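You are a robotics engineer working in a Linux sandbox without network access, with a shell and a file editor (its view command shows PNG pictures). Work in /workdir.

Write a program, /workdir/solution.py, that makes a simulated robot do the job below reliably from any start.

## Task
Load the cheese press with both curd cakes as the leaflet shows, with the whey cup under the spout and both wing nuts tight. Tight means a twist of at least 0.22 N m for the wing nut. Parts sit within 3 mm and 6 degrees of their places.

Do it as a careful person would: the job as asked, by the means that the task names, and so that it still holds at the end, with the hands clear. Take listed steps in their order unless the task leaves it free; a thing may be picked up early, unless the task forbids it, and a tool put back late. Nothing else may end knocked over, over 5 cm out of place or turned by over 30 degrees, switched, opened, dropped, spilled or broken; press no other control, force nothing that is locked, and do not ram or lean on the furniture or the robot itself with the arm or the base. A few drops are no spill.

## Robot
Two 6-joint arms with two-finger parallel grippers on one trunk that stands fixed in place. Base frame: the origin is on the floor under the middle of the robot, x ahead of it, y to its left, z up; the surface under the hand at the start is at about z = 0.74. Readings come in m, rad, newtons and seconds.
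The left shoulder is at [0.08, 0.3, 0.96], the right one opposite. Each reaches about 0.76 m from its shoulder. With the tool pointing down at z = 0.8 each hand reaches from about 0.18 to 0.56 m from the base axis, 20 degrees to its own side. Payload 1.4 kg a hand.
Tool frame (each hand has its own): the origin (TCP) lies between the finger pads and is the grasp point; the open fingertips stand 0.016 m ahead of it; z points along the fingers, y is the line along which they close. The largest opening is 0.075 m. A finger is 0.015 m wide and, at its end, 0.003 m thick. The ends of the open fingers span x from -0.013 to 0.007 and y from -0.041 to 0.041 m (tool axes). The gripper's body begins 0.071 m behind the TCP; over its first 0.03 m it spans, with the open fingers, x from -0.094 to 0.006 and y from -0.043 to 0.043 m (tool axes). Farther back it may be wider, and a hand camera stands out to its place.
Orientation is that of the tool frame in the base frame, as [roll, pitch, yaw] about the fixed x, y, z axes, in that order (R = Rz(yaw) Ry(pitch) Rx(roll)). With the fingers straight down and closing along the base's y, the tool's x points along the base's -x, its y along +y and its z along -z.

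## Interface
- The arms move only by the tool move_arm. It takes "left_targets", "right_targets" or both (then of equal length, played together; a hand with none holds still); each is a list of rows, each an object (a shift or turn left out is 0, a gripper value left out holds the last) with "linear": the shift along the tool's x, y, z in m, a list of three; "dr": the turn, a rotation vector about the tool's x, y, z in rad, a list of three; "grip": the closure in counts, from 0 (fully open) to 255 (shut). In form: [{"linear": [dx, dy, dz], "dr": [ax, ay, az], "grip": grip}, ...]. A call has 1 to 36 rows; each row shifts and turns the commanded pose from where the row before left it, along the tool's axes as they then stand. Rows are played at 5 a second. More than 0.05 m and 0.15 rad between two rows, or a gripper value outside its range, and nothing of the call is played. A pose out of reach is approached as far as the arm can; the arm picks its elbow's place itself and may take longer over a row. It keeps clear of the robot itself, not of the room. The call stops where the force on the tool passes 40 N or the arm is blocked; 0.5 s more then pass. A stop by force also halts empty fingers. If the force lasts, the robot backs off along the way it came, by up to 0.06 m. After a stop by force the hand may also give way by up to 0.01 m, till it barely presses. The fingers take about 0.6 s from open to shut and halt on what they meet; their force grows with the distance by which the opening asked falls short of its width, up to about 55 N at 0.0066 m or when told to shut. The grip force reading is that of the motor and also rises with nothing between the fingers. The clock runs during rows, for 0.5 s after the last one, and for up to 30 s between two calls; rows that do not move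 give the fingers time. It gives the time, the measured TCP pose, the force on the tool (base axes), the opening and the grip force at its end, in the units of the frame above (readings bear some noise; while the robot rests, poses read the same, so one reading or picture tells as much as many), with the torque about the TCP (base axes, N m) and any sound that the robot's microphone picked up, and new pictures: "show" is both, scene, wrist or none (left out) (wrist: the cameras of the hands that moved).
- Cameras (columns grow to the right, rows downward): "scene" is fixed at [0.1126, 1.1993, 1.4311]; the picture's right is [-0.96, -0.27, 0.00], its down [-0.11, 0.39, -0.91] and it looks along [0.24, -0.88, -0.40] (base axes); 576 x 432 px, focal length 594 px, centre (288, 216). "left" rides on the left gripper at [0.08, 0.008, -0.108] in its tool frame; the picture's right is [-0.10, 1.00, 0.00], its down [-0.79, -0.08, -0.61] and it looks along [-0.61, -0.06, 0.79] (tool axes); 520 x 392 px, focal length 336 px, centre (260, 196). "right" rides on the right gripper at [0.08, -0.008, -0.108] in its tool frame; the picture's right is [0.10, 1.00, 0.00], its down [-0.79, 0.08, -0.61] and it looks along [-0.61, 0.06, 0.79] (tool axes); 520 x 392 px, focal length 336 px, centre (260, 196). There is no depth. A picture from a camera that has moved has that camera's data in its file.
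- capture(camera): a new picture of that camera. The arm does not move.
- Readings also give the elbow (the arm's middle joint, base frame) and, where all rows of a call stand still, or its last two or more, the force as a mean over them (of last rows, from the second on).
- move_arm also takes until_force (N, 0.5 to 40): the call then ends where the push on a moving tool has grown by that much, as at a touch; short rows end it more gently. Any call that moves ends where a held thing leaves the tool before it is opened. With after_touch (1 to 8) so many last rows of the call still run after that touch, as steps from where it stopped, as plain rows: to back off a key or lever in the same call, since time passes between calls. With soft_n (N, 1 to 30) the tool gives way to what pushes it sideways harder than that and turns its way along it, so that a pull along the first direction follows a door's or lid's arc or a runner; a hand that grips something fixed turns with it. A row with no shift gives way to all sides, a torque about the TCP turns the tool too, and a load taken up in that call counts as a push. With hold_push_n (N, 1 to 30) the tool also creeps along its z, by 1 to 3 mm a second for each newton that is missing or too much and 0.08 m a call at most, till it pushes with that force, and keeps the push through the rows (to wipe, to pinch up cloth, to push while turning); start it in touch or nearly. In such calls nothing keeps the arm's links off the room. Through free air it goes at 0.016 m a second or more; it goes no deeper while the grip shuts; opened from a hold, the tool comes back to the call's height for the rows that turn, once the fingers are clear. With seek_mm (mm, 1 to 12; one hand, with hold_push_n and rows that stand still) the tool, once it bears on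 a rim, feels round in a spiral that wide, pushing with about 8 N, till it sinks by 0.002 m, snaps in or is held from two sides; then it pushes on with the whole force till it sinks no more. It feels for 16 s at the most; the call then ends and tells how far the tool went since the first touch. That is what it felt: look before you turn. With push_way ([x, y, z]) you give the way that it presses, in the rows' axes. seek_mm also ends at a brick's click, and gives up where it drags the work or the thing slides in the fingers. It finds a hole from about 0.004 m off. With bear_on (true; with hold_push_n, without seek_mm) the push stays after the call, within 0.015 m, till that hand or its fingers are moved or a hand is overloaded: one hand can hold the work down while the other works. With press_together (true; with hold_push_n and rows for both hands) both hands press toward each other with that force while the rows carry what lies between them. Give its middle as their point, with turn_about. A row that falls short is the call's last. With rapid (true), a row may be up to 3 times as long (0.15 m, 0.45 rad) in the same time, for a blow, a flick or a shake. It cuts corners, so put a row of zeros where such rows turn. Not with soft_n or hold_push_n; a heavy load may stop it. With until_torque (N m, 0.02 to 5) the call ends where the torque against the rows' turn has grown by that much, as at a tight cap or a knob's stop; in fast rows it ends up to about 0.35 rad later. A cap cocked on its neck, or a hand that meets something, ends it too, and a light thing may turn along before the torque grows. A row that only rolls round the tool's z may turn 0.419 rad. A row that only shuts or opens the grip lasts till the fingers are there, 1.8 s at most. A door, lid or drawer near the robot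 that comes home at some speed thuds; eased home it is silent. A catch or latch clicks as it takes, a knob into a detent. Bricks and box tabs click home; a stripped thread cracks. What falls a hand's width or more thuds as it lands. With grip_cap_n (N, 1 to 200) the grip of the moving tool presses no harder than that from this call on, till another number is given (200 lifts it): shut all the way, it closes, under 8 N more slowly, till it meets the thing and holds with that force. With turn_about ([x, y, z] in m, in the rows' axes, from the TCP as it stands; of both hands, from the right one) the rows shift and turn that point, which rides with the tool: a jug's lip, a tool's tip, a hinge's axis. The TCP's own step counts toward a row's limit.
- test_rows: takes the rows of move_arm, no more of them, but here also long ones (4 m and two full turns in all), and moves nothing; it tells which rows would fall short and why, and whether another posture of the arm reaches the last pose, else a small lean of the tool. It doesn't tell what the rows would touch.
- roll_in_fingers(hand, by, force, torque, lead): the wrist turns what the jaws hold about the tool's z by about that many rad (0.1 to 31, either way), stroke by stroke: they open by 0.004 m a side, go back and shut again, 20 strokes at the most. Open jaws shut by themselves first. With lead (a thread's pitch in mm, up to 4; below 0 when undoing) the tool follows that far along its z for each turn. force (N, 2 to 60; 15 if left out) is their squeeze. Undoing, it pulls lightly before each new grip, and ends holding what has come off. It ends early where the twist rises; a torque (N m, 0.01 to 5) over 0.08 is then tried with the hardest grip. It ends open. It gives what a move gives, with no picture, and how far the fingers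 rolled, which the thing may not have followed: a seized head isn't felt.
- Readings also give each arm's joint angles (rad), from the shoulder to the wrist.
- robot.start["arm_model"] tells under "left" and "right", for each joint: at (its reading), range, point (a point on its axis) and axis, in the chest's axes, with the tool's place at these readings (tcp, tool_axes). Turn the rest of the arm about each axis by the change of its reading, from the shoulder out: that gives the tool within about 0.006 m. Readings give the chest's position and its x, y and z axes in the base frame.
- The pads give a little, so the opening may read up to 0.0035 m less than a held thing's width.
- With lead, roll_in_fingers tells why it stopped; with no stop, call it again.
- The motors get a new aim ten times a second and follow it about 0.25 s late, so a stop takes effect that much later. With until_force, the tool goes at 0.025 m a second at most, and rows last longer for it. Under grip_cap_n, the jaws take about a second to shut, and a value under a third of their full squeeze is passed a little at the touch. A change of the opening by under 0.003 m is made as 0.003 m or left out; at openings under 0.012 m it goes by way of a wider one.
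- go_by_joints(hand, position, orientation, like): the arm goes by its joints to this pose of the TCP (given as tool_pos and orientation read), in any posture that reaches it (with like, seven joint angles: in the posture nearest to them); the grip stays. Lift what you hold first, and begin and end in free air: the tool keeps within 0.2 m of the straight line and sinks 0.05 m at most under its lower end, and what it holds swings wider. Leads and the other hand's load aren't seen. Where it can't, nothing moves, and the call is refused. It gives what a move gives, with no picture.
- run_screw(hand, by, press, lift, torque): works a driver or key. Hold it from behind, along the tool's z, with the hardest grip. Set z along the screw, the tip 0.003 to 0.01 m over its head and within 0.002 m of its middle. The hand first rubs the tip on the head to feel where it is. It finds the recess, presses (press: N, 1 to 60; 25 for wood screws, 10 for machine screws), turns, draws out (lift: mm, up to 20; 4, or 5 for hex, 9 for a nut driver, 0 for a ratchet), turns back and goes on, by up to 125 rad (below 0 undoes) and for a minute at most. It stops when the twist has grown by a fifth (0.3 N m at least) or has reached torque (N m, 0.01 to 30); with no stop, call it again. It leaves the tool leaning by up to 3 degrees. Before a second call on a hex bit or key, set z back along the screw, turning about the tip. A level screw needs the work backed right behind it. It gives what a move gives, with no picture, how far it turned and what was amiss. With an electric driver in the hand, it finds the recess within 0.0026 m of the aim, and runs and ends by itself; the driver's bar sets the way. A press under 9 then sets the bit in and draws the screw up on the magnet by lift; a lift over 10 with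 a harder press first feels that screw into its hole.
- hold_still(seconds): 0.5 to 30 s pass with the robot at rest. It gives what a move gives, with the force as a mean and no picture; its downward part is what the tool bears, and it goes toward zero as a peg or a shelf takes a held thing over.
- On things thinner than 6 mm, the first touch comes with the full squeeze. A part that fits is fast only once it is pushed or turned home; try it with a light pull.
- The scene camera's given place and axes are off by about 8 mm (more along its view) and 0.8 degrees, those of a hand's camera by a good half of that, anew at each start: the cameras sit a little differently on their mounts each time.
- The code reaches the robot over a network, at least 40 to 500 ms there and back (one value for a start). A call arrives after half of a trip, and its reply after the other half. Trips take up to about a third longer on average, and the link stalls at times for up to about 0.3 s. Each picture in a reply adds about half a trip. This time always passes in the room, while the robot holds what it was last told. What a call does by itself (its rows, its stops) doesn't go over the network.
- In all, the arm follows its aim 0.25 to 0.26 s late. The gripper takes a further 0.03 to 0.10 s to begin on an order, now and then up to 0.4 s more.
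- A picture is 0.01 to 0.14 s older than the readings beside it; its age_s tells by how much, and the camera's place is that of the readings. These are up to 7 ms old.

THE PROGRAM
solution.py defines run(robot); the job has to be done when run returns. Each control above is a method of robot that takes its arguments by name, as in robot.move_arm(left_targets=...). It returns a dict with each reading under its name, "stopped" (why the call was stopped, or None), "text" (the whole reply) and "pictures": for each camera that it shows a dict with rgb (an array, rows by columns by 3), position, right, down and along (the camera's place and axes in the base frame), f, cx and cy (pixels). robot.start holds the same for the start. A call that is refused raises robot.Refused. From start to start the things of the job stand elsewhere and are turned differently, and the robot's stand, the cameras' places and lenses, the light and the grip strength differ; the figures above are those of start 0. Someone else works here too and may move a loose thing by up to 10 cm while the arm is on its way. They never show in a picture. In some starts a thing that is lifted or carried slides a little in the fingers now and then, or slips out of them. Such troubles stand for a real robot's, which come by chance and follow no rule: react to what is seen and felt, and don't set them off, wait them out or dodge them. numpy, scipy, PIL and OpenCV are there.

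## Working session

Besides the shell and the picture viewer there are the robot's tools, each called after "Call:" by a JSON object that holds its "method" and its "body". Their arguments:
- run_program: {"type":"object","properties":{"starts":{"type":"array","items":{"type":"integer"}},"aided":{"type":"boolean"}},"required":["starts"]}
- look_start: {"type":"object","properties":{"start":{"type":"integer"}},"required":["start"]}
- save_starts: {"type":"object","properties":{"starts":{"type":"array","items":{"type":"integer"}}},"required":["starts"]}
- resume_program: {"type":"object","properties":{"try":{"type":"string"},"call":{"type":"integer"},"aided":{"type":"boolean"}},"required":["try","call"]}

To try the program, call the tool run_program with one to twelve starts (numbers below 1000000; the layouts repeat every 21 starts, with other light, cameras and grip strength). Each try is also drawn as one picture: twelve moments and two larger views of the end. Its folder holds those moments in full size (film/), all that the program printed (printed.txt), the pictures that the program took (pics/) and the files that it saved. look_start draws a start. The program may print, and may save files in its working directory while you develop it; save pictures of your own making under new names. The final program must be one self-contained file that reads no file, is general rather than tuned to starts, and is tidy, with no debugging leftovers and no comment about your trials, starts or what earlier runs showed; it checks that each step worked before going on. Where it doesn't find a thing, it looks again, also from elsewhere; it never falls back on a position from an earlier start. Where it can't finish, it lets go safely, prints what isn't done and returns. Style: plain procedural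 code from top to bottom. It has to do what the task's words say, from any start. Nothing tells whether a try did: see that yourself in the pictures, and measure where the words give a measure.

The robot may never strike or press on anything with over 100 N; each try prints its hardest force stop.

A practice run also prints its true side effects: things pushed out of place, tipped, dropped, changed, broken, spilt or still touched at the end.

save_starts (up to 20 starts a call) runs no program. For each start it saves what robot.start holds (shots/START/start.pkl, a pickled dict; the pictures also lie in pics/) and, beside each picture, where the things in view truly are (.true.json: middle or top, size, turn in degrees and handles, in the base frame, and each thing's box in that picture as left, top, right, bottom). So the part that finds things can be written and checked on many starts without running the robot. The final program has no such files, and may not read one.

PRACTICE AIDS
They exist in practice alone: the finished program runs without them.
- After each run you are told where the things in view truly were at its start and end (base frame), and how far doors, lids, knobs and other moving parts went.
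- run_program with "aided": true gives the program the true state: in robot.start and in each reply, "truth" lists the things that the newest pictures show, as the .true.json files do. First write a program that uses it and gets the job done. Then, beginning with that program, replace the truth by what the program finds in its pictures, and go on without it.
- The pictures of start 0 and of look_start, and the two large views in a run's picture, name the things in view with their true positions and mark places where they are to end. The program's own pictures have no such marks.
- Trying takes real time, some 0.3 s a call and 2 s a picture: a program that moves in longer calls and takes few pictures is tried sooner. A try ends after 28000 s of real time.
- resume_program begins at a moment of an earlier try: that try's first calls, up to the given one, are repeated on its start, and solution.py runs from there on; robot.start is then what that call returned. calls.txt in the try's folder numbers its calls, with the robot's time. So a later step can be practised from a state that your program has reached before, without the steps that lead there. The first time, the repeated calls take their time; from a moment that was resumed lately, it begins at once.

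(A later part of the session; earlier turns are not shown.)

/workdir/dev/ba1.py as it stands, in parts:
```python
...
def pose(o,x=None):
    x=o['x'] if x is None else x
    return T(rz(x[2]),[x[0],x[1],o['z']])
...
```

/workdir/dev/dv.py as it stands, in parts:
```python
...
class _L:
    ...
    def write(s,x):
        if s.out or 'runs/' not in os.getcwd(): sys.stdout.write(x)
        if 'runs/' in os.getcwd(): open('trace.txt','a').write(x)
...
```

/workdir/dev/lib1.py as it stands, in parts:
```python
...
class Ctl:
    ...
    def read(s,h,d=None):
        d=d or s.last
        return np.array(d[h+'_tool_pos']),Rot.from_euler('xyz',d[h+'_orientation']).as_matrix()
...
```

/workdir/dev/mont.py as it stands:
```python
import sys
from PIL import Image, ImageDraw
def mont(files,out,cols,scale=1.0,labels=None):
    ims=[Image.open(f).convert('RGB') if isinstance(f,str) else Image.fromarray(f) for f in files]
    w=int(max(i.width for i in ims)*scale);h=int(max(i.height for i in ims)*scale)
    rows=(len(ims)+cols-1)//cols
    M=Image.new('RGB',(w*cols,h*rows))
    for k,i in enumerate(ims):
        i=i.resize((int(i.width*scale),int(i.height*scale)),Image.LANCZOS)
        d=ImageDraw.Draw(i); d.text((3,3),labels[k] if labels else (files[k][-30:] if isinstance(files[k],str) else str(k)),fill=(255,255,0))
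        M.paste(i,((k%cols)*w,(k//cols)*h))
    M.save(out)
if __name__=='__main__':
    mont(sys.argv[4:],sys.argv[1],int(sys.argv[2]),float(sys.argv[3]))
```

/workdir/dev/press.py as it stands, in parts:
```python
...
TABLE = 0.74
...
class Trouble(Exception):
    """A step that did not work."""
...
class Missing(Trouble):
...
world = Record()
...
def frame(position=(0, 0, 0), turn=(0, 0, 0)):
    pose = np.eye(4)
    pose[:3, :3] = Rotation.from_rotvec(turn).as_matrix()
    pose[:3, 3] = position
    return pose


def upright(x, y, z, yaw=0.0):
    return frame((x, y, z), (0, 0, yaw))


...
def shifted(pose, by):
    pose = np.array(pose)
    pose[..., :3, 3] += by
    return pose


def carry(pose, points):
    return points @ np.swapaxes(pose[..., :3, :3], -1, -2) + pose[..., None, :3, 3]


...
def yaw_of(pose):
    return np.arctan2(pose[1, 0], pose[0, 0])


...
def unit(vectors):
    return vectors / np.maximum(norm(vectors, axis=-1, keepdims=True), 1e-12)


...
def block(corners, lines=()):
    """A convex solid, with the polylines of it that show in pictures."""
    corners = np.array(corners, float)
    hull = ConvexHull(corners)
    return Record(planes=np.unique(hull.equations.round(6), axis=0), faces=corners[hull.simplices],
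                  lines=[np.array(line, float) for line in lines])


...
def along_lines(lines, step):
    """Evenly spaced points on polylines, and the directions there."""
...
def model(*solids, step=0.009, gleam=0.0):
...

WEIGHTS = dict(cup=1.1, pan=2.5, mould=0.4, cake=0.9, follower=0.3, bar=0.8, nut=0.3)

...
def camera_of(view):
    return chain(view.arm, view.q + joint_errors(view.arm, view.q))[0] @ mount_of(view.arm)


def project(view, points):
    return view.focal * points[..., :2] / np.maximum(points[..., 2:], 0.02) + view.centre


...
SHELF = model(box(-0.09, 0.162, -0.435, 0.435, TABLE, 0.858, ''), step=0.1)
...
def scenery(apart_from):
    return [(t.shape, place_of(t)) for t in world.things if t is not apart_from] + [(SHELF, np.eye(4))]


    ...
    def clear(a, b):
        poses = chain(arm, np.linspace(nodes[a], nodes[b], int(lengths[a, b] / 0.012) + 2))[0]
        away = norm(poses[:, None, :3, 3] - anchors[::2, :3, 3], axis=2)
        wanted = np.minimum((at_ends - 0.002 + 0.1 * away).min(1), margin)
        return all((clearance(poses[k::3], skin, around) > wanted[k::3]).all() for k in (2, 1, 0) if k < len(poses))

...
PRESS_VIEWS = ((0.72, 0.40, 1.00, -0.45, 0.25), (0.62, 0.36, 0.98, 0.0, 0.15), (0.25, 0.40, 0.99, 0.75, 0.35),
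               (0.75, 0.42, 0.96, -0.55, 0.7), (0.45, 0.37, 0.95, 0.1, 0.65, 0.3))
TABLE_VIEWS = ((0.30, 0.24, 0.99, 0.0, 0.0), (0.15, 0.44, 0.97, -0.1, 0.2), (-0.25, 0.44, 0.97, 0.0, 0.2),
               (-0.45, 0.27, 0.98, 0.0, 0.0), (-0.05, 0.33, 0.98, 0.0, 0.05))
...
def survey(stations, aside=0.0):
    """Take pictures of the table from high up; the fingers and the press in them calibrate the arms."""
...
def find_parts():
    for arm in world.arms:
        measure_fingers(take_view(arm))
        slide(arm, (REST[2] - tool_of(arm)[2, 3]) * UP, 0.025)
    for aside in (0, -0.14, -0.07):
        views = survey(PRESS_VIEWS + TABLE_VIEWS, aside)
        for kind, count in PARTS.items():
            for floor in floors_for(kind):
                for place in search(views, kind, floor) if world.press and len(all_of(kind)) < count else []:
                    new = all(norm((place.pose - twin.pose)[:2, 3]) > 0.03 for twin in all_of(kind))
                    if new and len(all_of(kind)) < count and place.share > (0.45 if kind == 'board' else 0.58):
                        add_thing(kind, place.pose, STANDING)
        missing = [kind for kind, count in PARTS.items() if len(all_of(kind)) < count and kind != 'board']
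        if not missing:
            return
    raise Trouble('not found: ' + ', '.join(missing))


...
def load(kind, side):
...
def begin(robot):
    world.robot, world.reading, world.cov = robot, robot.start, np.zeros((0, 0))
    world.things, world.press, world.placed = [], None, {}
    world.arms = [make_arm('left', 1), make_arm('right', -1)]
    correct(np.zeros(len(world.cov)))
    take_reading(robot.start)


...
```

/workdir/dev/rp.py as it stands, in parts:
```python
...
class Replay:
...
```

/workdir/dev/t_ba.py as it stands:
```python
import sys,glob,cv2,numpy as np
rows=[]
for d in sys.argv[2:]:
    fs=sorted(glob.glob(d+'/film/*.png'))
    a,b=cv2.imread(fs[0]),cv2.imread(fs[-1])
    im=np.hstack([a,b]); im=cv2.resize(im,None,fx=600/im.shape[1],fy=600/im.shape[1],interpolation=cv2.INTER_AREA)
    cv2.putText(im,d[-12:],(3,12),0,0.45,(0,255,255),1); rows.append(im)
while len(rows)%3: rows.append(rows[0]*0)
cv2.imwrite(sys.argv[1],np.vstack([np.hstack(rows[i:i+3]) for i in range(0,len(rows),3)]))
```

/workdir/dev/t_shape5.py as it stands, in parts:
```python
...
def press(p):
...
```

```bash
cd /workdir; cat dev/rp.py dev/steps.py; sed -n 1,75p dev/dv.py; grep -n "scenery\|obstacles(" dev/src/*.py; nproc; ls runs/*/log.pkl | wc -l
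```

```text
# offline replay of a logged run from a checkpoint (code must make the same kinds of calls)
from dv import *
import glob
from PIL import Image
class Stop(Exception): pass
class Replay:
    class Refused(Exception): pass
    def __init__(s,run,n,stop=None):
        s.d=f'/workdir/runs/{run}';s.L=pickle.load(open(s.d+'/log.pkl','rb'));s.start=s.L[0][2];s.stop=stop
        s.off=first_call(run);s.n=n;s.t0=time.time()
        s.files=sorted(f for f in glob.glob(s.d+'/pics/*.png') if not f.split('/')[-1].startswith('000_'))
        s.files.sort(key=lambda f:int(f.split('/')[-1].split('_')[0]))
        caps=[k for k,(m,_,_) in enumerate(s.L) if m=='capture'];s.pic=dict(zip(caps,s.files[len(s.files)-len(caps):]))
    def reply(s,n):
        k=n-s.off;m,kw,r=s.L[k];r=dict(r)
        if m=='capture': r['pictures']={kw['camera']:{**r['pictures'][kw['camera']],'rgb':np.array(Image.open(s.pic[k]).convert('RGB'))}}
        if r.get('truth'): world.truth=r['truth']
        return m,kw,r
    def __getattr__(s,name):
        def call(**kw):
            if s.n==s.stop: raise Stop
            s.n+=1;m,kw0,r=s.reply(s.n)
            if m!=name or (m=='capture' and kw!=kw0): raise Stop(f'diverged at {s.n}: {name} vs {m}')
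            return r
        return call
def first_call(run):
    l=open(f'/workdir/runs/{run}/trace.txt').readline()
    return int(l[1:].split()[0]) if 'resumed' in l else 0
def replay(run,ck,stop,src=None):
    class R: start=None;Refused=Exception
    R.start=pickle.load(open(f'/workdir/runs/{run}/log.pkl','rb'))[0][2]
    if ck is None: begin(Replay(run,0,stop));k0=0
    else: restore(R,f'/workdir/runs/{src or run}/ck_{ck:02d}.pkl');world.robot=Replay(run,world.robot.n,stop);k0=ck+1
    try:
        for name,f,*a in P.STEPS[k0:]: P.insist(f,*a)
    except Stop as e:
        if e.args: print(e)
def next_view(n=None):
    r=world.robot;r.stop=None
    m,kw,d=r.reply(r.n+1);r.n+=1;assert m=='capture',m
    return make_view(world.arms[kw['camera']=='right'],d['pictures'][kw['camera']])
def cam_sigma(view,thing):
    seen=inv(camera_of(view))@place_of(thing);tw=camera_twists(view.arm,seen,thing_twists(thing));return seen,tw,tw@world.cov@tw.T
from dv import *
import glob,resource
def go(robot,runs=None,until=None,then=None,more=()):
    """runs: folders whose checkpoint is matched to robot.start"""
    try:
        first=0
        if robot.start['time']>0:
            key=lambda r:np.r_[r['left_joint angles'],r['right_joint angles'],1e-4*r['time']]
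            d,f=min((np.abs(key(pickle.load(open(f,'rb'))['reading'])-key(robot.start)).max(),f) for r in runs for f in glob.glob(f'/workdir/runs/{r}/ck_*.pkl'))
            restore(robot,f);first=int(f.split('ck_')[1][:2])+1 if then is None else then;say('resumed',f,d)
        else: begin(Logged(robot))
        trace()
        S=list(P.STEPS)+list(more)
        for k,(name,f,*a) in enumerate(S):
            if k<first: continue
            if not P.insist(f,*a): say('NOT DONE',name);break
            checkpoint('%02d'%k)
            if k==until: break
        else: say('ALL DONE')
        if until is None: P.insist(P.withdraw)
    except Exception as e:
        import traceback;tb=traceback.extract_tb(e.__traceback__);say('CRASH',repr(e),[f'{f.name}:{f.lineno}' for f in tb[1:]])
    finally:
        u=resource.getrusage(0);say(' END cpu',round(u.ru_utime),'MB',u.ru_maxrss//1000);world.robot.save()
# development helpers
import sys,pickle,time; sys.path.insert(0,'/workdir/dev')
import press as P
from press import *
from mont import mont
np.set_printoptions(precision=2,suppress=True,linewidth=170)
def init(start):
    world.__dict__.clear(); begin(Record(start=start))
def dots(rgb,sets,s=2,box=None):
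    im=cv2.resize(np.ascontiguousarray(np.clip(rgb,0,255).astype(np.uint8)),None,fx=s,fy=s,interpolation=cv2.INTER_CUBIC)
    for uv,col in sets:
        for u,v in uv:
            if abs(u)<2000 and abs(v)<2000: cv2.circle(im,(int(((u+.5)*s-.5)*16),int(((v+.5)*s-.5)*16)),14,col,-1,cv2.LINE_AA,4)
    return im if box is None else im[box[1]*s:box[3]*s,box[0]*s:box[2]*s]
def overlay_sets(view):
    sets=[]
    for t in world.things:
        seen=inv(camera_of(view))@place_of(t);p,w=visible_edges(view,t.shape,seen,blockers(view,t))
        sets.append((project(view,carry(seen,p)),(0,255,0) if t.holder else (255,0,0)))
    for sh,at in hand_parts(view.opening)[:2]:
        sets.append((project(view,carry(inv(mount_of(view.arm))@at,sh.points[::3])),(255,255,0)))
    return sets
def overlay(view,s=2): return dots(view.image,overlay_sets(view),s)

# ---- logging robot
import os,json
class Logged:
    def __init__(s,robot,calls=0):
        s._r=robot;s.start=robot.start;s.Refused=robot.Refused;s.n=calls;s.log=[('start',{},s._slim(robot.start))];s.t0=time.time()
    def _slim(s,d):
        d=dict(d)
        if d.get('pictures'): d['pictures']={k:{**v,'rgb':None} for k,v in d['pictures'].items()}
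        return d
    def __getattr__(s,name):
        f=getattr(s._r,name)
        def call(**kw):
            d=f(**kw);s.n+=1;s.log.append((name,kw,s._slim(d)))
            if d.get('truth'): world.truth=d['truth']
            return d
        return call
    def save(s,f='log.pkl'): pickle.dump(s.log,open(f,'wb'))
class _L:
    def __init__(s,out): s.out=out
    def write(s,x):
        if s.out or 'runs/' not in os.getcwd(): sys.stdout.write(x)
        if 'runs/' in os.getcwd(): open('trace.txt','a').write(x)
    def flush(s): sys.stdout.flush()
LOG,BOTH=_L(0),_L(1)
def say(*a):
    r=getattr(world,'robot',None)
    print(f"[{getattr(r,'n',0)} t={world.reading.get('time',0):.0f} w={time.time()-getattr(r,'t0',time.time()):.0f}]",*a,flush=True,file=LOG if a and str(a[0]).startswith(' ') or a[0]=='CHECKPOINT' else BOTH)
def checkpoint(name):
    pickle.dump(dict({k:v for k,v in world.__dict__.items() if k not in('robot','view')},calls=world.robot.n),open(f'ck_{name}.pkl','wb'));say('CHECKPOINT',name)
def restore(robot,f):
    d=pickle.load(open(f,'rb'));world.__dict__.clear();world.__dict__.update(d);world.robot=Logged(robot,d['calls'])
    for a in world.arms:
        if a.held: a.held.shape=Record(**{**vars(SHAPES[a.held.kind]),'squeeze':a.held.shape.squeeze})
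    for t in world.things:
        if not t.holder: t.shape=SHAPES[t.kind]
        if np.shape(getattr(t,'source',None))!=(3,): t.source=t.pose[:3,3]
        if not hasattr(t,'tried'): t.tried=[];t.unsure=False
    if not hasattr(world,'placed'):
        world.placed={(t.kind,0 if t.kind in('cup','pan') else int(np.sign(on_press(t)[1,3]))):t for t in world.things if t.done and t.kind!='bar'}
def savepic(im,name):
    os.makedirs('ov',exist_ok=True);cv2.imwrite(f'ov/{world.robot.n:04d}_{name}.jpg',im[...,::-1],[1,90])

NAMES={'whey pan':'pan','cheese mould':'mould','curd cake':'cake','wooden follower':'follower','pressure bar':'bar','whey cup':'cup','wing nut':'nut','curd board':'board'}
def true_pose(t):
    k=NAMES[t['name']];yaw=np.radians(t['yaw']+90*(k=='pan'));p=upright(*t['centre'][:2],t['foot_top_z'][0],yaw)
    return k,(p@frame((0.0155,0,0)) if k=='pan' else p)
def nearest_truth(thing):
    c=[true_pose(t)+(t,) for t in getattr(world,'truth',[]) if NAMES.get(t['name'])==thing.kind]
    return min(c,key=lambda x:norm(x[1][:3,3]-place_of(thing)[:3,3]))[2] if c else None
def tell(thing):
    t=nearest_truth(thing);p=place_of(thing);c=carry(p,((thing.shape.low+thing.shape.high)/2)[None])[0]
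dev/src/50_motion.py:141:def scenery(apart_from):
dev/src/50_motion.py:145:def obstacles(arm):
dev/src/50_motion.py:148:    return scenery(arm.held) + [(shape, tool_of(other) @ at) for shape, at in hand_parts(other.opening)]
dev/src/50_motion.py:177:    skin, around = moving_skin(arm), obstacles(arm)
dev/src/50_motion.py:217:    fine = (solve_joints(arm, poses)[1] > 0) & (clearance(poses, moving_skin(arm), obstacles(arm)) > 0.015)
dev/src/70_plan.py:57:        skin, around = hand_skin(opening), scenery(thing)
dev/src/70_plan.py:72:                   for shape, at in scenery(apart_from)], axis=0)
dev/src/70_plan.py:124:    gaps = np.min([distance(shape, carry(inv(at), grid)) for shape, at in scenery(thing)], axis=0)
dev/src/90_job.py:101:        elif clearance(tool_of(arm)[None], moving_skin(arm), scenery(None))[0] < 0.02:
2
135
```

```bash
cd /workdir; cat dev/src/70_plan.py; python3 dev/t_ba.py dev/m.png runs/033_start33 runs/035_start54 runs/039_start201 runs/049_start30*
```

```text
# ---------------------------------------------------------------- choosing grips

PAD = np.array([0.003, 0, 0.014])
ANY = np.radians(np.arange(-180, 180, 10))
LEANS = np.radians(np.arange(10, 66, 5))
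BACK = 0.045
TIPS_BACK = 0.55  # a part that is let go with less tilt ends upright


def hold(point, width, force, headings=ANY, spare=0.020, squeeze=0.0, leans=LEANS, turn=(0, 0, 0), shy=0.0, doubt=0.004):
    """A way to hold a part: where the pads go, and from which sides of it the fingers may come.
    A shy hold stops short at first, and then the fingertips go down to what the part lies on.
    One that is turned from the part's own axes only serves to carry a fallen part into the open."""
    return Record(point=np.array(point, float), width=width, force=force, headings=headings, leans=leans,
                  opening=min(width + spare, OPEN), squeeze=squeeze, turn=turn, shy=shy, doubt=doubt)


BY_HUB = hold((0, 0, 0.0052), 0.018, 30, np.radians([-10, 0, 10, 170, 180, 190]), 0.024)
BY_WINGS = hold((0, 0, 0.009), 0.044, 20, np.radians([-90, 90]))
BY_WING_TIPS = hold((0, 0, 0.0144), 0.043, 20, np.radians([-100, -90, -80, 80, 90, 100]),
                    leans=np.radians(np.arange(60, 96, 5)), shy=0.003)
HOLDS = dict(
    cup=[hold((0, 0, 0.024), 0.0488, 12)],
    pan=[hold((-0.056, 0, 0.0058), 0.0238, 200, [0])],
    mould=[hold((0, 0, 0.048), 0.0592, 10)],
    cake=[hold((0, 0, 0.035), 0.051, 4, squeeze=0.007)],
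    follower=[hold((0, 0, 0.034), 0.022, 25)],
    bar=[hold((s * -0.055, 0, 0.0058), 0.032, 200, [np.pi * (s < 0)]) for s in SIDES],
    nut=[BY_HUB, BY_WINGS, BY_WING_TIPS])
PICK_UPS = dict(HOLDS, nut=[BY_HUB, BY_WING_TIPS], **{
    kind: [way, hold((0, 0, length / 2), length, way.force, [0, np.pi], squeeze=way.squeeze, turn=(np.pi / 2, 0, 0))]
    for kind, length in dict(cup=0.044, mould=0.070, cake=0.045).items() for way in HOLDS[kind]})


def grip_pose(way, heading, lean):
    """The tool in the frame of the part that it holds."""
    return frame(way.point, way.turn) @ leaning((0, 0, 0), heading, lean) @ frame(-PAD - way.shy * UP)


def backed(pose, by):
    return pose @ frame((0, 0, -by))


def grip_costs(arm, thing, place, grips, rise, opening, slack=0.0):
    """How awkward each grip is where the thing stands at a place, comes from above or goes up.
    There may be many places for one grip instead."""
    poses = place @ grips
    stops = np.stack([poses, backed(poses, BACK / 2), backed(poses, BACK), shifted(poses, rise * UP)], 1)
    room = np.full(len(poses), -1.0)
    outward = np.einsum('nij,ni->jn', poses[:, :2, :3], unit(poses[:, :2, 3] - arm.base[:2]))
    natural = ((outward[2] > -0.15) | (outward[0] < -0.3)) & (poses[:, 2, 2] < 0.35)
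    if natural.any():
        room[natural] = solve_joints(arm, stops[natural])[1].reshape(-1, 4).min(1) + 20 * slack
    costs = np.full(len(poses), np.inf)
    fit = room > 0
    if fit.any():
        skin, around = hand_skin(opening), scenery(thing)
        tips = skin[:, 2] > -0.012
        stops, aloft = stops[fit].reshape(-1, 4, 4), frame(2 * UP)
        body = clearance(stops, skin[~tips], around).reshape(-1, 4).min(1)
        own = clearance(aloft @ (inv(place) @ poses)[fit], skin[skin[:, 2] < -0.06], [(thing.shape, aloft)])
        body = np.minimum(body, 0.005 + own)
        ends = clearance(stops, skin[tips], around).reshape(-1, 4).min(1)
        cost = 0.15 / (room[fit] + 0.1) + (0.007 / np.maximum(body, 1e-4)) ** 2 + 0.003 / np.maximum(ends, 1e-4)
        costs[fit] = np.where((body + slack > 0.003) & (ends + slack > 0.001), cost, np.inf)
    return costs


def hidden_from(eyes, point, apart_from):
    """From which places other things hide a point."""
    return np.any([covered(shape, carry(inv(at), eyes), carry(inv(at), point[None])[0], 0.004)
                   for shape, at in scenery(apart_from)], axis=0)


def taking_costs(arm, thing, way, leans):
    """All grips of one way, lean by lean, and how awkward they are where the thing is now.
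    The camera should have a free view, grips that have not worked are less welcome,
    and fingertips that go all the way down should stand level, and upright where one side is low."""
    grips = np.array([grip_pose(way, heading, lean) for lean in leans for heading in way.headings])
    poses, point = thing.pose @ grips, carry(thing.pose, way.point[None])[0]
    costs = grip_costs(arm, thing, thing.pose, grips, 0.025, way.opening) + 8 * max(-arm.side * thing.pose[1, 3] - 0.05, 0)
    costs += sum(1.5 * hidden_from((backed(poses, back) @ arm.mount)[:, :3, 3], point, thing) for back in (0, BACK))
    costs += sum(0.5 * (norm(poses - tried, axis=(1, 2)) < 0.5) for tried in thing.tried)
    if way.shy:
        costs += 40 * (np.abs(poses[:, 2, 1]) - np.abs(poses[:, 2, 1]).min())
        costs += 70 * abs(thing.pose[2, 0]) * np.maximum(np.pi - 0.28 - tilt_of(poses), 0)
    return grips, costs.reshape(len(leans), -1)


def plan_move(arm, thing, goal, rise, turns):
    """The best grip to carry a thing to a goal, where it may stand at any of some turns."""
    plans = []
    for way in HOLDS[thing.kind]:
        grips, costs = taking_costs(arm, thing, way, way.leans)
        costs += 0.4 * (way.leans[:, None] - 0.55) ** 2
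        for turn in (0,) if way.headings is ANY or np.isinf(costs).all() else turns:
            putting = grip_costs(arm, thing, goal @ upright(0, 0, 0, turn), grips, rise, way.width + 0.010)
            putting = putting.reshape(costs.shape)
            total = (costs + (putting.min(1, keepdims=True) if way.headings is ANY else putting)).ravel()
            plans.append(Record(arm=arm, thing=thing, way=way, grip=grips[total.argmin()], turn=turn, cost=total.min()))
    return cheapest(plans)


def unhandy(lean):
    """The cost of a grip that leans too far for standing a part on the table."""
    return 10 * np.maximum(np.abs(lean - 0.15) - 0.75, 0)


def plan_pick_up(thing):
    """The best grip on a fallen thing; a nut may be pinched however it lies."""
    plans, leans = [], np.radians(np.arange(-175, 180, 5))
    pinch = hold((0, 0, 0.009), 0.005, 20, ANY[::2], spare=0.055, turn=turn_of(inv(thing.pose)), doubt=0.045)
    for arm in world.arms:
        for way in PICK_UPS[thing.kind] + [pinch] * (thing.kind == 'nut'):
            grips, costs = taking_costs(arm, thing, way, leans)
            total = (costs + (25 if any(way.turn) else unhandy(leans[:, None]))).ravel()
            plans.append(Record(arm=arm, thing=thing, way=way, grip=grips[total.argmin()], cost=total.min()))
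    return cheapest(plans)


def free_places(thing):
    """Open places on the table, spread out from the middle in front of the press."""
    grid = np.array([(x, y, TABLE + 0.005) for x in np.arange(0.30, 0.56, 0.03) for y in np.arange(-0.51, 0.52, 0.03)])
    gaps = np.min([distance(shape, carry(inv(at), grid)) for shape, at in scenery(thing)], axis=0)
    gaps -= norm(thing.shape.skin[:, :2], axis=1).max()
    places = []
    for k in np.argsort(norm(grid[:, :2] - (0.33, 0), axis=1) - 4 * np.minimum(gaps, 0.05)):
        if gaps[k] > 0.02 and all(norm(grid[k] - place[:3, 3]) > 0.1 for place in places):
            places.append(upright(*grid[k, :2], TABLE))
    return places[:10]


def resting_pose(thing):
    """Where on the table to let go of a held thing: so that it stands, if the grip allows,
    or else lies low, and so that it is easy to take again."""
    arm, way, leans = thing.holder, thing.holder.way, np.radians(np.arange(-50, 66, 5))
    poses = np.array([leaning((0, 0, 0), heading, lean) @ thing.pose for heading in ANY[::2] for lean in leans])
    middles = carry(poses, thing.shape.middle[None])[:, 0]
    lowest, tilts = carry(poses, thing.shape.skin)[..., 2].min(1), tilt_of(poses)
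    unsteady = np.where(tilts < TIPS_BACK, 12 * tilts, 20 + 3 * np.abs(tilts - np.pi / 2) + 400 * (middles[:, 2] - lowest))
    heading = np.arctan2(-thing.pose[1, 0], thing.pose[1, 1])
    options = []
    for place in free_places(thing)[:6]:
        at = shifted(poses, place[:3, 3] - np.c_[middles[:, :2], lowest])
        costs = unsteady + grip_costs(arm, thing, at, inv(thing.pose), 0.02, way.width + 0.010, 0.001)
        best = costs.reshape(-1, len(leans)).argmin(1) + np.arange(0, len(at), len(leans))
        again = [unhandy(lean) + grip_costs(hand, thing, at[best], grip_pose(way, heading + turn, lean), 0.025, way.opening)
                 for hand in world.arms for turn in (0, np.pi) for lean in (-1.4, -1.05, -0.75, 0.6, 1.05, 1.35, 1.65)]
        costs = costs[best] + np.minimum(np.min(again, axis=0), 18) + 4 * abs(place[1, 3])
        options.append(Record(cost=costs.min(), pose=at[best[costs.argmin()]]))
    if not options or np.isinf(cheapest(options).cost):
        raise Trouble(f'there is nowhere to put the {thing.kind} down')
    return cheapest(options).pose


def cheapest(plans):
    return min(plans, key=lambda plan: plan.cost)


def best_turn(thing, goal, rise, turns):
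    """How to turn a thing at its goal, now that it shows how it sits in the fingers."""
    arm = thing.holder
    grips = np.array([upright(0, 0, 0, turn) @ inv(thing.pose) for turn in turns])
    costs = grip_costs(arm, thing, goal, grips, rise, arm.way.width + 0.010, 0.002)
    if np.isinf(costs).all():
        raise Trouble(f'the {thing.kind} sits badly in the fingers')
    return turns[costs.argmin()]
```

View /workdir/dev/m.png

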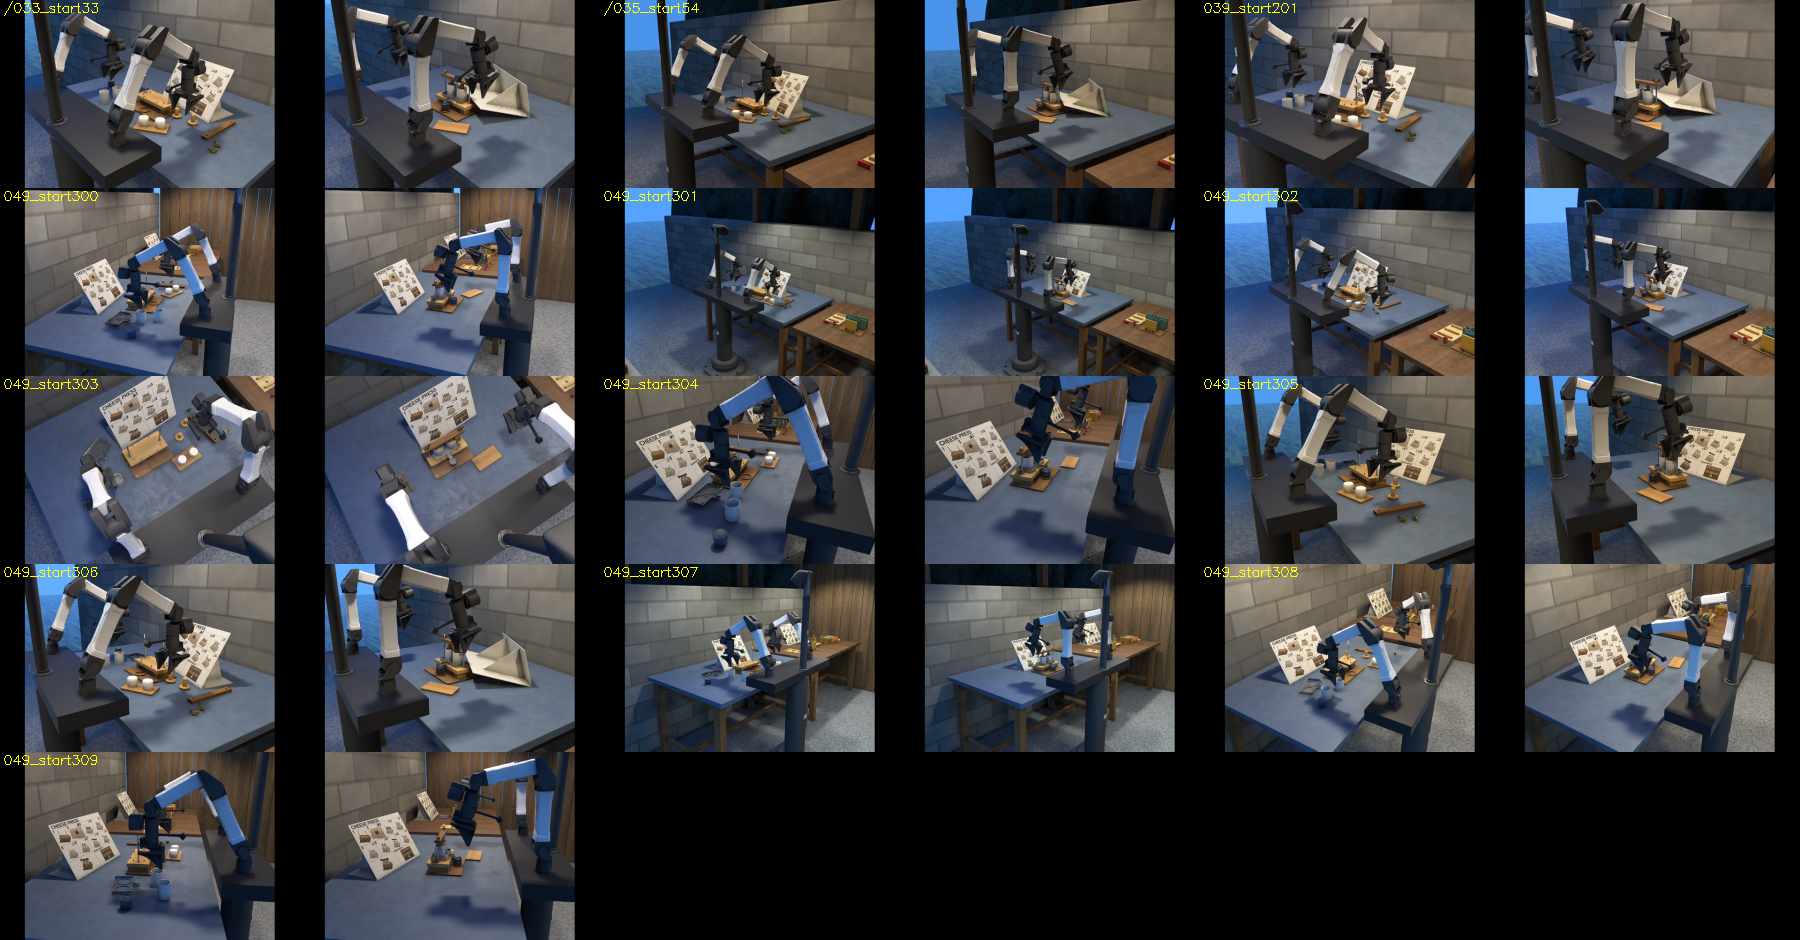

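```bash
cd /workdir/dev; cat > t_lv.py <<'EOF'
# cache the survey views of logged runs, with calibrated cameras
from rp import *
import sys
os.makedirs('/tmp/lv',exist_ok=True)
for run in sys.argv[1:]:
    if os.path.exists(f'/tmp/lv/{run}.pkl'): continue
    got=[];orig=P.survey
    def sv(*a):
        got.extend(orig(*a));raise Stop
    P.survey=sv
    try:
        world.__dict__.clear();begin(Replay(run,0,None));P.find_parts()
    except Stop as e:
        if e.args: print(run,e)
    except Exception as e: print(run,repr(e))
    P.survey=orig
    if got:
        L=world.robot.L;T=[t for _,_,d in L[:80] for t in (d.get('truth') or []) if 'leaflet' in t['name']]
        for v in got: v.image=v.image.astype(np.float16)
        pickle.dump(dict(views=got,world={k:v for k,v in world.__dict__.items() if k!='robot'},true=T[0] if T else None),open(f'/tmp/lv/{run}.pkl','wb'))
        print(run,len(got),T[0]['centre'] if T else None,T[0]['yaw'] if T else None,flush=True)
EOF
df -h /tmp | tail -1; export OMP_NUM_THREADS=1 OPENBLAS_NUM_THREADS=1
(timeout 280 python3 t_lv.py 050_start201 050_start306 050_start109 050_start204 050_start302 050_start304 050_start309 039_start200 039_start202 039_start203 039_start205 039_start206 039_start207 039_start208 > /tmp/a.txt 2>&1 &
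timeout 280 python3 t_lv.py 036_start100 036_start101 036_start102 036_start103 037_start104 037_start105 037_start106 037_start107 037_start108 037_start110 036_start47 036_start49 036_start51 036_start52 035_start54 033_start33 > /tmp/b.txt 2>&1; wait); cat /tmp/a.txt /tmp/b.txt
```

```text
/dev/vda        252G   13G   70G  15% /
050_start201 20 [0.736, -0.125, 0.873] -99.0
050_start306 20 [0.736, -0.125, 0.873] -99.0
050_start109 20 [0.745, -0.075, 0.873] -99.0
050_start204 20 [0.853, 0.008, 0.873] -106.0
050_start302 20 [0.75, 0.022, 0.873] -88.0
050_start304 20 [0.772, 0.158, 0.873] -85.0
050_start309 20 [0.853, 0.008, 0.873] -106.0
039_start200 20 [0.82, 0.013, 0.873] -76.0
039_start202 20 [0.764, -0.045, 0.873] -86.0
039_start203 20 [0.86, 0.103, 0.873] -95.0
039_start205 20 [0.815, 0.12, 0.873] -80.0
039_start206 20 [0.828, 0.071, 0.873] -101.0
039_start207 20 [0.798, 0.176, 0.873] -76.0
039_start208 20 [0.863, -0.016, 0.873] -86.0
036_start100 20 [0.815, 0.12, 0.873] -80.0
036_start101 20 [0.828, 0.071, 0.873] -101.0
036_start102 20 [0.798, 0.176, 0.873] -76.0
036_start103 20 [0.863, -0.016, 0.873] -86.0
037_start104 20 [0.725, -0.068, 0.873] -90.0
037_start105 20 [0.818, 0.058, 0.873] -90.0
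037_start106 20 [0.835, -0.061, 0.873] -79.0
037_start107 20 [0.863, 0.04, 0.873] -77.0
037_start108 20 [0.753, 0.007, 0.873] -86.0
037_start110 20 [0.786, 0.131, 0.873] -96.0
036_start47 20 [0.786, 0.131, 0.873] -96.0
036_start49 20 [0.742, -0.06, 0.873] -96.0
036_start51 20 [0.733, -0.09, 0.873] -85.0
036_start52 20 [0.772, 0.158, 0.873] -85.0
035_start54 FileNotFoundError(2, 'No such file or directory')
033_start33 20 [0.736, -0.125, 0.873] -99.0
```

```bash
cd /workdir/dev; cat > t_ld.py <<'EOF'
from dv import *
import glob,sys
SHEET = np.array([(0, -0.21, 0), (0, 0.21, 0), (0.134, 0.21, 0.265), (0.134, -0.21, 0.265), (0, -0.21, 0)])
LEAFLET = model(block(np.vstack([SHEET, SHEET[:2] + (0.193, 0, 0)]), [SHEET]), step=0.1)

def find_leaflet(views):
    rim, ways = along_lines([SHEET], 0.04)
    inward = 0.006 * np.cross(unit(np.cross(SHEET[1] - SHEET[0], SHEET[2] - SHEET[1])), ways)
    pairs = np.vstack([rim + inward, rim - inward])
    middle, half = np.array([0.7, 0, 0]), np.array([0.15, 0.32, 0.45])
    for counts in ((31, 55, 19), (9, 9, 9)):
        grid = np.stack(np.meshgrid(*map(np.linspace, middle - half, middle + half, counts)), -1).reshape(-1, 3)
        poses = shifted(np.tile(np.eye(4), (len(grid), 1, 1)), np.c_[grid[:, :2], np.full(len(grid), TABLE)])
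        poses[:, :3, :3] = Rotation.from_euler('z', grid[:, 2:]).as_matrix()
        score = np.zeros(len(grid))
        for view in views:
            ahead = carry((inv(camera_of(view)) @ poses).astype(np.float32), pairs.astype(np.float32))
            pixels = project(view, ahead).astype(np.float32)
            light = cv2.remap(np.log(view.image.min(2) + 30), pixels[:32000], None, cv2.INTER_NEAREST, borderValue=np.nan) 
            light = np.vstack([light]+([cv2.remap(np.log(view.image.min(2) + 30), pixels[32000:], None, cv2.INTER_NEAREST, borderValue=np.nan)] if len(grid)>32000 else []))
            inside, outside = np.split(light, 2, axis=1)
            score += np.nansum(np.clip(inside - outside, -0.3, 0.3), axis=1)
        middle, half = grid[score.argmax()], 3 * half / counts
    return upright(*middle[:2], TABLE, middle[2]), score.max()

if __name__=='__main__':
  for f in sorted(glob.glob('/tmp/lv/*.pkl'))[int(sys.argv[1])::2]:
    d=pickle.load(open(f,'rb'));world.__dict__.clear();world.__dict__.update(d['world']);V=d['views']
    for v in V: v.image=v.image.astype(np.float32)
    t=time.time();p,s=find_leaflet(V);dt=time.time()-t
    T=d['true'];tp=upright(*T['centre'][:2],TABLE,np.radians(T['yaw']+90))@frame((-0.0965,0,0))
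    rel=(inv(world.press.pose)@p);px=0.588 if world.press.pose[0,3]>0.565 else 0.538;py=round(world.press.pose[1,3]/0.05)*0.05
    e=inv(tp)@p;e2=inv(tp)@upright(px,py,TABLE)@rel
    print(f[8:-4],f'{dt:.1f}s score {s:.0f}',e[:2,3]*1e3,round(np.degrees(yaw_of(e)),1),'| via press',e2[:2,3]*1e3,round(np.degrees(yaw_of(e2)),1),flush=True)
EOF
export OMP_NUM_THREADS=1 OPENBLAS_NUM_THREADS=1; (timeout 280 python3 t_ld.py 0 > /tmp/a.txt 2>&1 & timeout 280 python3 t_ld.py 1 > /tmp/b.txt 2>&1; wait); cat /tmp/a.txt /tmp/b.txt
```

```text
033_start33 1.7s score 58 [-0.01 -4.31] -0.6 | via press [ 4.   -1.47] -0.4
036_start101 1.7s score 71 [ 7.83 -5.05] 0.6 | via press [ 4.71 -2.6 ] 0.8
036_start103 1.6s score 70 [-6.79 -0.5 ] 1.7 | via press [ 5.22 -3.  ] 1.4
036_start49 1.7s score 53 [ 6.87 -1.15] 0.3 | via press [2.74 0.04] 0.2
036_start52 1.8s score 60 [0.89 4.42] -0.3 | via press [4.82 1.78] -0.5
037_start105 1.7s score 77 [ 4.87 -3.1 ] -0.8 | via press [4.69 1.72] -0.5
037_start107 1.7s score 72 [ 7.44 -0.64] 0.5 | via press [ 8.17 -2.45] 0.5
037_start110 1.6s score 63 [16.46 -0.27] 0.3 | via press [6.84 0.87] 0.3
039_start202 1.7s score 65 [-1.89 -7.41] -0.1 | via press [ 4.9  -4.35] 0.4
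039_start205 1.7s score 67 [-4.25 -3.38] -0.6 | via press [ 5.33 -0.14] -0.5
039_start207 1.7s score 60 [3.34 5.13] 0.3 | via press [2.82 2.46] -0.2
050_start109 1.8s score 66 [ 4.65 13.39] 0.4 | via press [4.72 2.58] -0.5
050_start204 1.8s score 74 [-4.55 -8.1 ] -0.2 | via press [6.37 0.79] 0.3
050_start304 1.8s score 56 [-2.72  4.74] -0.1 | via press [2.02 2.07] -0.3
050_start309 1.7s score 78 [-4.55 -8.1 ] -0.2 | via press [5.49 0.8 ] 0.3
036_start100 1.7s score 67 [-4.25 -3.38] -1.4 | via press [5.88 0.59] -1.4
036_start102 1.7s score 58 [6.87 4.25] 0.3 | via press [6.05 2.41] -0.1
036_start47 1.6s score 61 [12.98 -1.88] 0.3 | via press [ 3.78 -2.19] 0.2
036_start51 1.7s score 52 [-6.53  4.18] 0.7 | via press [ 3.41 -2.22] 0.5
037_start104 1.8s score 52 [-4.87 -3.11] 0.0 | via press [ 5.37 -1.26] -0.0
037_start106 1.7s score 71 [-4.51 -2.74] 0.5 | via press [ 5.15 -4.84] 0.5
037_start108 1.7s score 66 [-0.38 -0.24] 0.7 | via press [ 5.97 -0.7 ] 0.5
039_start200 1.6s score 76 [-4.08 -5.03] 0.3 | via press [ 5.51 -3.61] 0.6
039_start203 1.7s score 65 [12.49  0.71] 0.1 | via press [ 4.08 -0.21] -0.1
039_start206 1.7s score 79 [11.4  -4.36] 0.6 | via press [ 8.19 -0.87] 0.9
039_start208 1.7s score 76 [-6.79 -0.5 ] 0.7 | via press [ 5.08 -2.78] 0.4
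050_start201 1.8s score 52 [-0.01 -4.31] 0.4 | via press [ 3.64 -2.12] 0.5
050_start302 1.8s score 62 [2.99 4.97] 0.9 | via press [ 4.26 -0.53] 0.6
050_start306 1.7s score 54 [-0.01 -4.31] 0.4 | via press [ 4.23 -2.74] 0.5
```

```bash
cd /workdir; cp -r dev/src dev/src_v12; cat > /tmp/tw.py <<'EOF'
def sub(p,a,b):
    s=open(p).read(); assert s.count(a)==1,(p,a,s.count(a)); open(p,'w').write(s.replace(a,b))
sub('dev/src/25_parts.py','''WEIGHTS = dict(cup''','''# The leaflet is a sheet that leans back on a stand; it is only kept clear of.
SHEET = np.array([(0, -0.21, 0), (0, 0.21, 0), (0.134, 0.21, 0.265), (0.134, -0.21, 0.265), (0, -0.21, 0)])
LEAFLET = model(block(np.vstack([SHEET - (0.005, 0, 0), SHEET[:2] + (0.193, 0, 0)])), step=0.1)

WEIGHTS = dict(cup''')
s=open('dev/src/45_search.py').read().rstrip('\n')
s+='''


def find_leaflet(views):
    """The leaflet as an obstacle, if the views show the rim of a sheet that is brighter inside than outside."""
    rim, ways = along_lines([SHEET], 0.04)
    inward = 0.006 * np.cross(unit(np.cross(SHEET[1] - SHEET[0], SHEET[2] - SHEET[1])), ways)
    best, span = np.array([0.7, 0, 0]), np.array([0.15, 0.32, 0.45])
    for counts in ((31, 55, 19), (9, 9, 9)):
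        places = np.stack(np.meshgrid(*map(np.linspace, best - span, best + span, counts)), -1).reshape(-1, 3)
        poses, score = np.array([upright(x, y, TABLE, yaw) for x, y, yaw in places]), 0
        for view in views:
            light = np.pad(np.log(view.image.min(2) + 30), 1, constant_values=np.nan)
            pixels = project(view, carry(inv(camera_of(view)) @ poses, np.vstack([rim + inward, rim - inward])))
            at = np.clip(pixels + 1.5, 0, view.size + 1).astype(int)
            inside, outside = np.split(light[at[..., 1], at[..., 0]], 2, axis=1)
            score = score + np.nansum(np.clip(inside - outside, -0.3, 0.3), axis=1)
        best, span = places[score.argmax()], 3 * span / counts
    return [(LEAFLET, poses[score.argmax()])] if score.max() > 1.5 * len(views) else []


'''
open('dev/src/45_search.py','w').write(s)
sub('dev/src/50_motion.py',"if t is not apart_from] + [(SHELF, np.eye(4))]","if t is not apart_from] + [(SHELF, np.eye(4))] + world.leaflet")
sub('dev/src/60_look.py','''        views = survey(PRESS_VIEWS + TABLE_VIEWS, aside)
''','''        views = survey(PRESS_VIEWS + TABLE_VIEWS, aside)
        world.leaflet = world.leaflet or find_leaflet(views)
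''')
sub('dev/src/60_look.py','''        if not missing:
            return
    raise Trouble('not found: ' + ', '.join(missing))
''','''        if world.leaflet and not missing:
            return
    if missing:
        raise Trouble('not found: ' + ', '.join(missing))
''')
sub('dev/src/90_job.py',"world.things, world.press, world.placed = [], None, {}","world.things, world.press, world.placed, world.leaflet = [], None, {}, []")
EOF
python3 /tmp/tw.py; sh dev/build.sh; diff dev/cand_052.py dev/press.py; cd dev; cat > t_ld2.py <<'EOF'
from dv import *
import glob,sys
for f in sorted(glob.glob('/tmp/lv/*.pkl'))[int(sys.argv[1])::2]:
    d=pickle.load(open(f,'rb'));world.__dict__.clear();world.__dict__.update(d['world']);V=d['views']
    for v in V: v.image=v.image.astype(np.float32)
    t=time.time();L=P.find_leaflet(V);dt=time.time()-t
    pickle.dump(L,open(f[:-4]+'.leaf','wb'))
    T=d['true'];tp=upright(*T['centre'][:2],TABLE,np.radians(T['yaw']+90))@frame((-0.0965,0,0));e=inv(tp)@L[0][1]
    print(f[8:-4],f'{dt:.1f}s',e[:2,3]*1e3,round(np.degrees(yaw_of(e)),1),flush=True)
import resource;print(resource.getrusage(0).ru_maxrss//1000,'MB')
EOF
export OMP_NUM_THREADS=1 OPENBLAS_NUM_THREADS=1; (timeout 280 python3 t_ld2.py 0 > /tmp/a.txt 2>&1 & timeout 280 python3 t_ld2.py 1 > /tmp/b.txt 2>&1; wait); paste /tmp/a.txt /tmp/b.txt
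```

```text
276a277,280
> # The leaflet is a sheet that leans back on a stand; it is only kept clear of.
> SHEET = np.array([(0, -0.21, 0), (0, 0.21, 0), (0.134, 0.21, 0.265), (0.134, -0.21, 0.265), (0, -0.21, 0)])
> LEAFLET = model(block(np.vstack([SHEET - (0.005, 0, 0), SHEET[:2] + (0.193, 0, 0)])), step=0.1)
> 
895a900,917
> def find_leaflet(views):
>     """The leaflet as an obstacle, if the views show the rim of a sheet that is brighter inside than outside."""
>     rim, ways = along_lines([SHEET], 0.04)
>     inward = 0.006 * np.cross(unit(np.cross(SHEET[1] - SHEET[0], SHEET[2] - SHEET[1])), ways)
>     best, span = np.array([0.7, 0, 0]), np.array([0.15, 0.32, 0.45])
>     for counts in ((31, 55, 19), (9, 9, 9)):
>         places = np.stack(np.meshgrid(*map(np.linspace, best - span, best + span, counts)), -1).reshape(-1, 3)
>         poses, score = np.array([upright(x, y, TABLE, yaw) for x, y, yaw in places]), 0
>         for view in views:
>             light = np.pad(np.log(view.image.min(2) + 30), 1, constant_values=np.nan)
>             pixels = project(view, carry(inv(camera_of(view)) @ poses, np.vstack([rim + inward, rim - inward])))
>             at = np.clip(pixels + 1.5, 0, view.size + 1).astype(int)
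>             inside, outside = np.split(light[at[..., 1], at[..., 0]], 2, axis=1)
>             score = score + np.nansum(np.clip(inside - outside, -0.3, 0.3), axis=1)
>         best, span = places[score.argmax()], 3 * span / counts
>     return [(LEAFLET, poses[score.argmax()])] if score.max() > 1.5 * len(views) else []
> 
> 
1204c1226
<     return [(t.shape, place_of(t)) for t in world.things if t is not apart_from] + [(SHELF, np.eye(4))]
---
>     return [(t.shape, place_of(t)) for t in world.things if t is not apart_from] + [(SHELF, np.eye(4))] + world.leaflet
1368a1391
>         world.leaflet = world.leaflet or find_leaflet(views)
1376c1399
<         if not missing:
---
>         if world.leaflet and not missing:
1378c1401,1402
<     raise Trouble('not found: ' + ', '.join(missing))
---
>     if missing:
>         raise Trouble('not found: ' + ', '.join(missing))
2349c2373
<     world.things, world.press, world.placed = [], None, {}
---
>     world.things, world.press, world.placed, world.leaflet = [], None, {}, []
033_start33 2.5s [-0.01 -4.31] -0.6	036_start100 2.5s [-4.25 -3.38] -1.4
036_start101 2.5s [ 7.83 -5.05] 0.6	036_start102 2.5s [6.87 4.25] 0.3
036_start103 2.7s [-6.79 -0.5 ] 1.7	036_start47 2.8s [12.98 -1.88] 0.3
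036_start49 2.9s [ 6.87 -1.15] 0.3	036_start51 2.9s [-6.53  4.18] 0.7
036_start52 3.1s [0.89 4.42] -0.3	037_start104 3.0s [-4.87 -3.11] 0.0
037_start105 2.9s [ 4.87 -3.1 ] -0.8	037_start106 2.9s [-4.51 -2.74] 0.5
037_start107 2.7s [ 7.44 -0.64] 0.5	037_start108 2.8s [-0.38 -0.24] 0.7
037_start110 2.6s [16.46 -0.27] 0.3	039_start200 2.7s [-4.08 -5.03] 0.3
039_start202 2.8s [-1.89 -7.41] -0.1	039_start203 2.8s [12.49  0.71] 0.1
039_start205 2.7s [-4.25 -3.38] -0.6	039_start206 2.7s [11.4  -4.36] 0.6
039_start207 2.8s [3.34 5.13] 0.3	039_start208 2.9s [-6.79 -0.5 ] 0.7
050_start109 2.9s [ 4.65 13.39] 0.4	050_start201 2.7s [-0.01 -4.31] 0.4
050_start204 2.7s [-4.55 -8.1 ] -0.2	050_start302 2.7s [2.99 4.97] 0.9
050_start304 2.7s [-2.72  4.74] -0.1	050_start306 2.7s [-0.01 -4.31] 0.4
050_start309 2.6s [-4.55 -8.1 ] -0.2	596 MB
578 MB	
```

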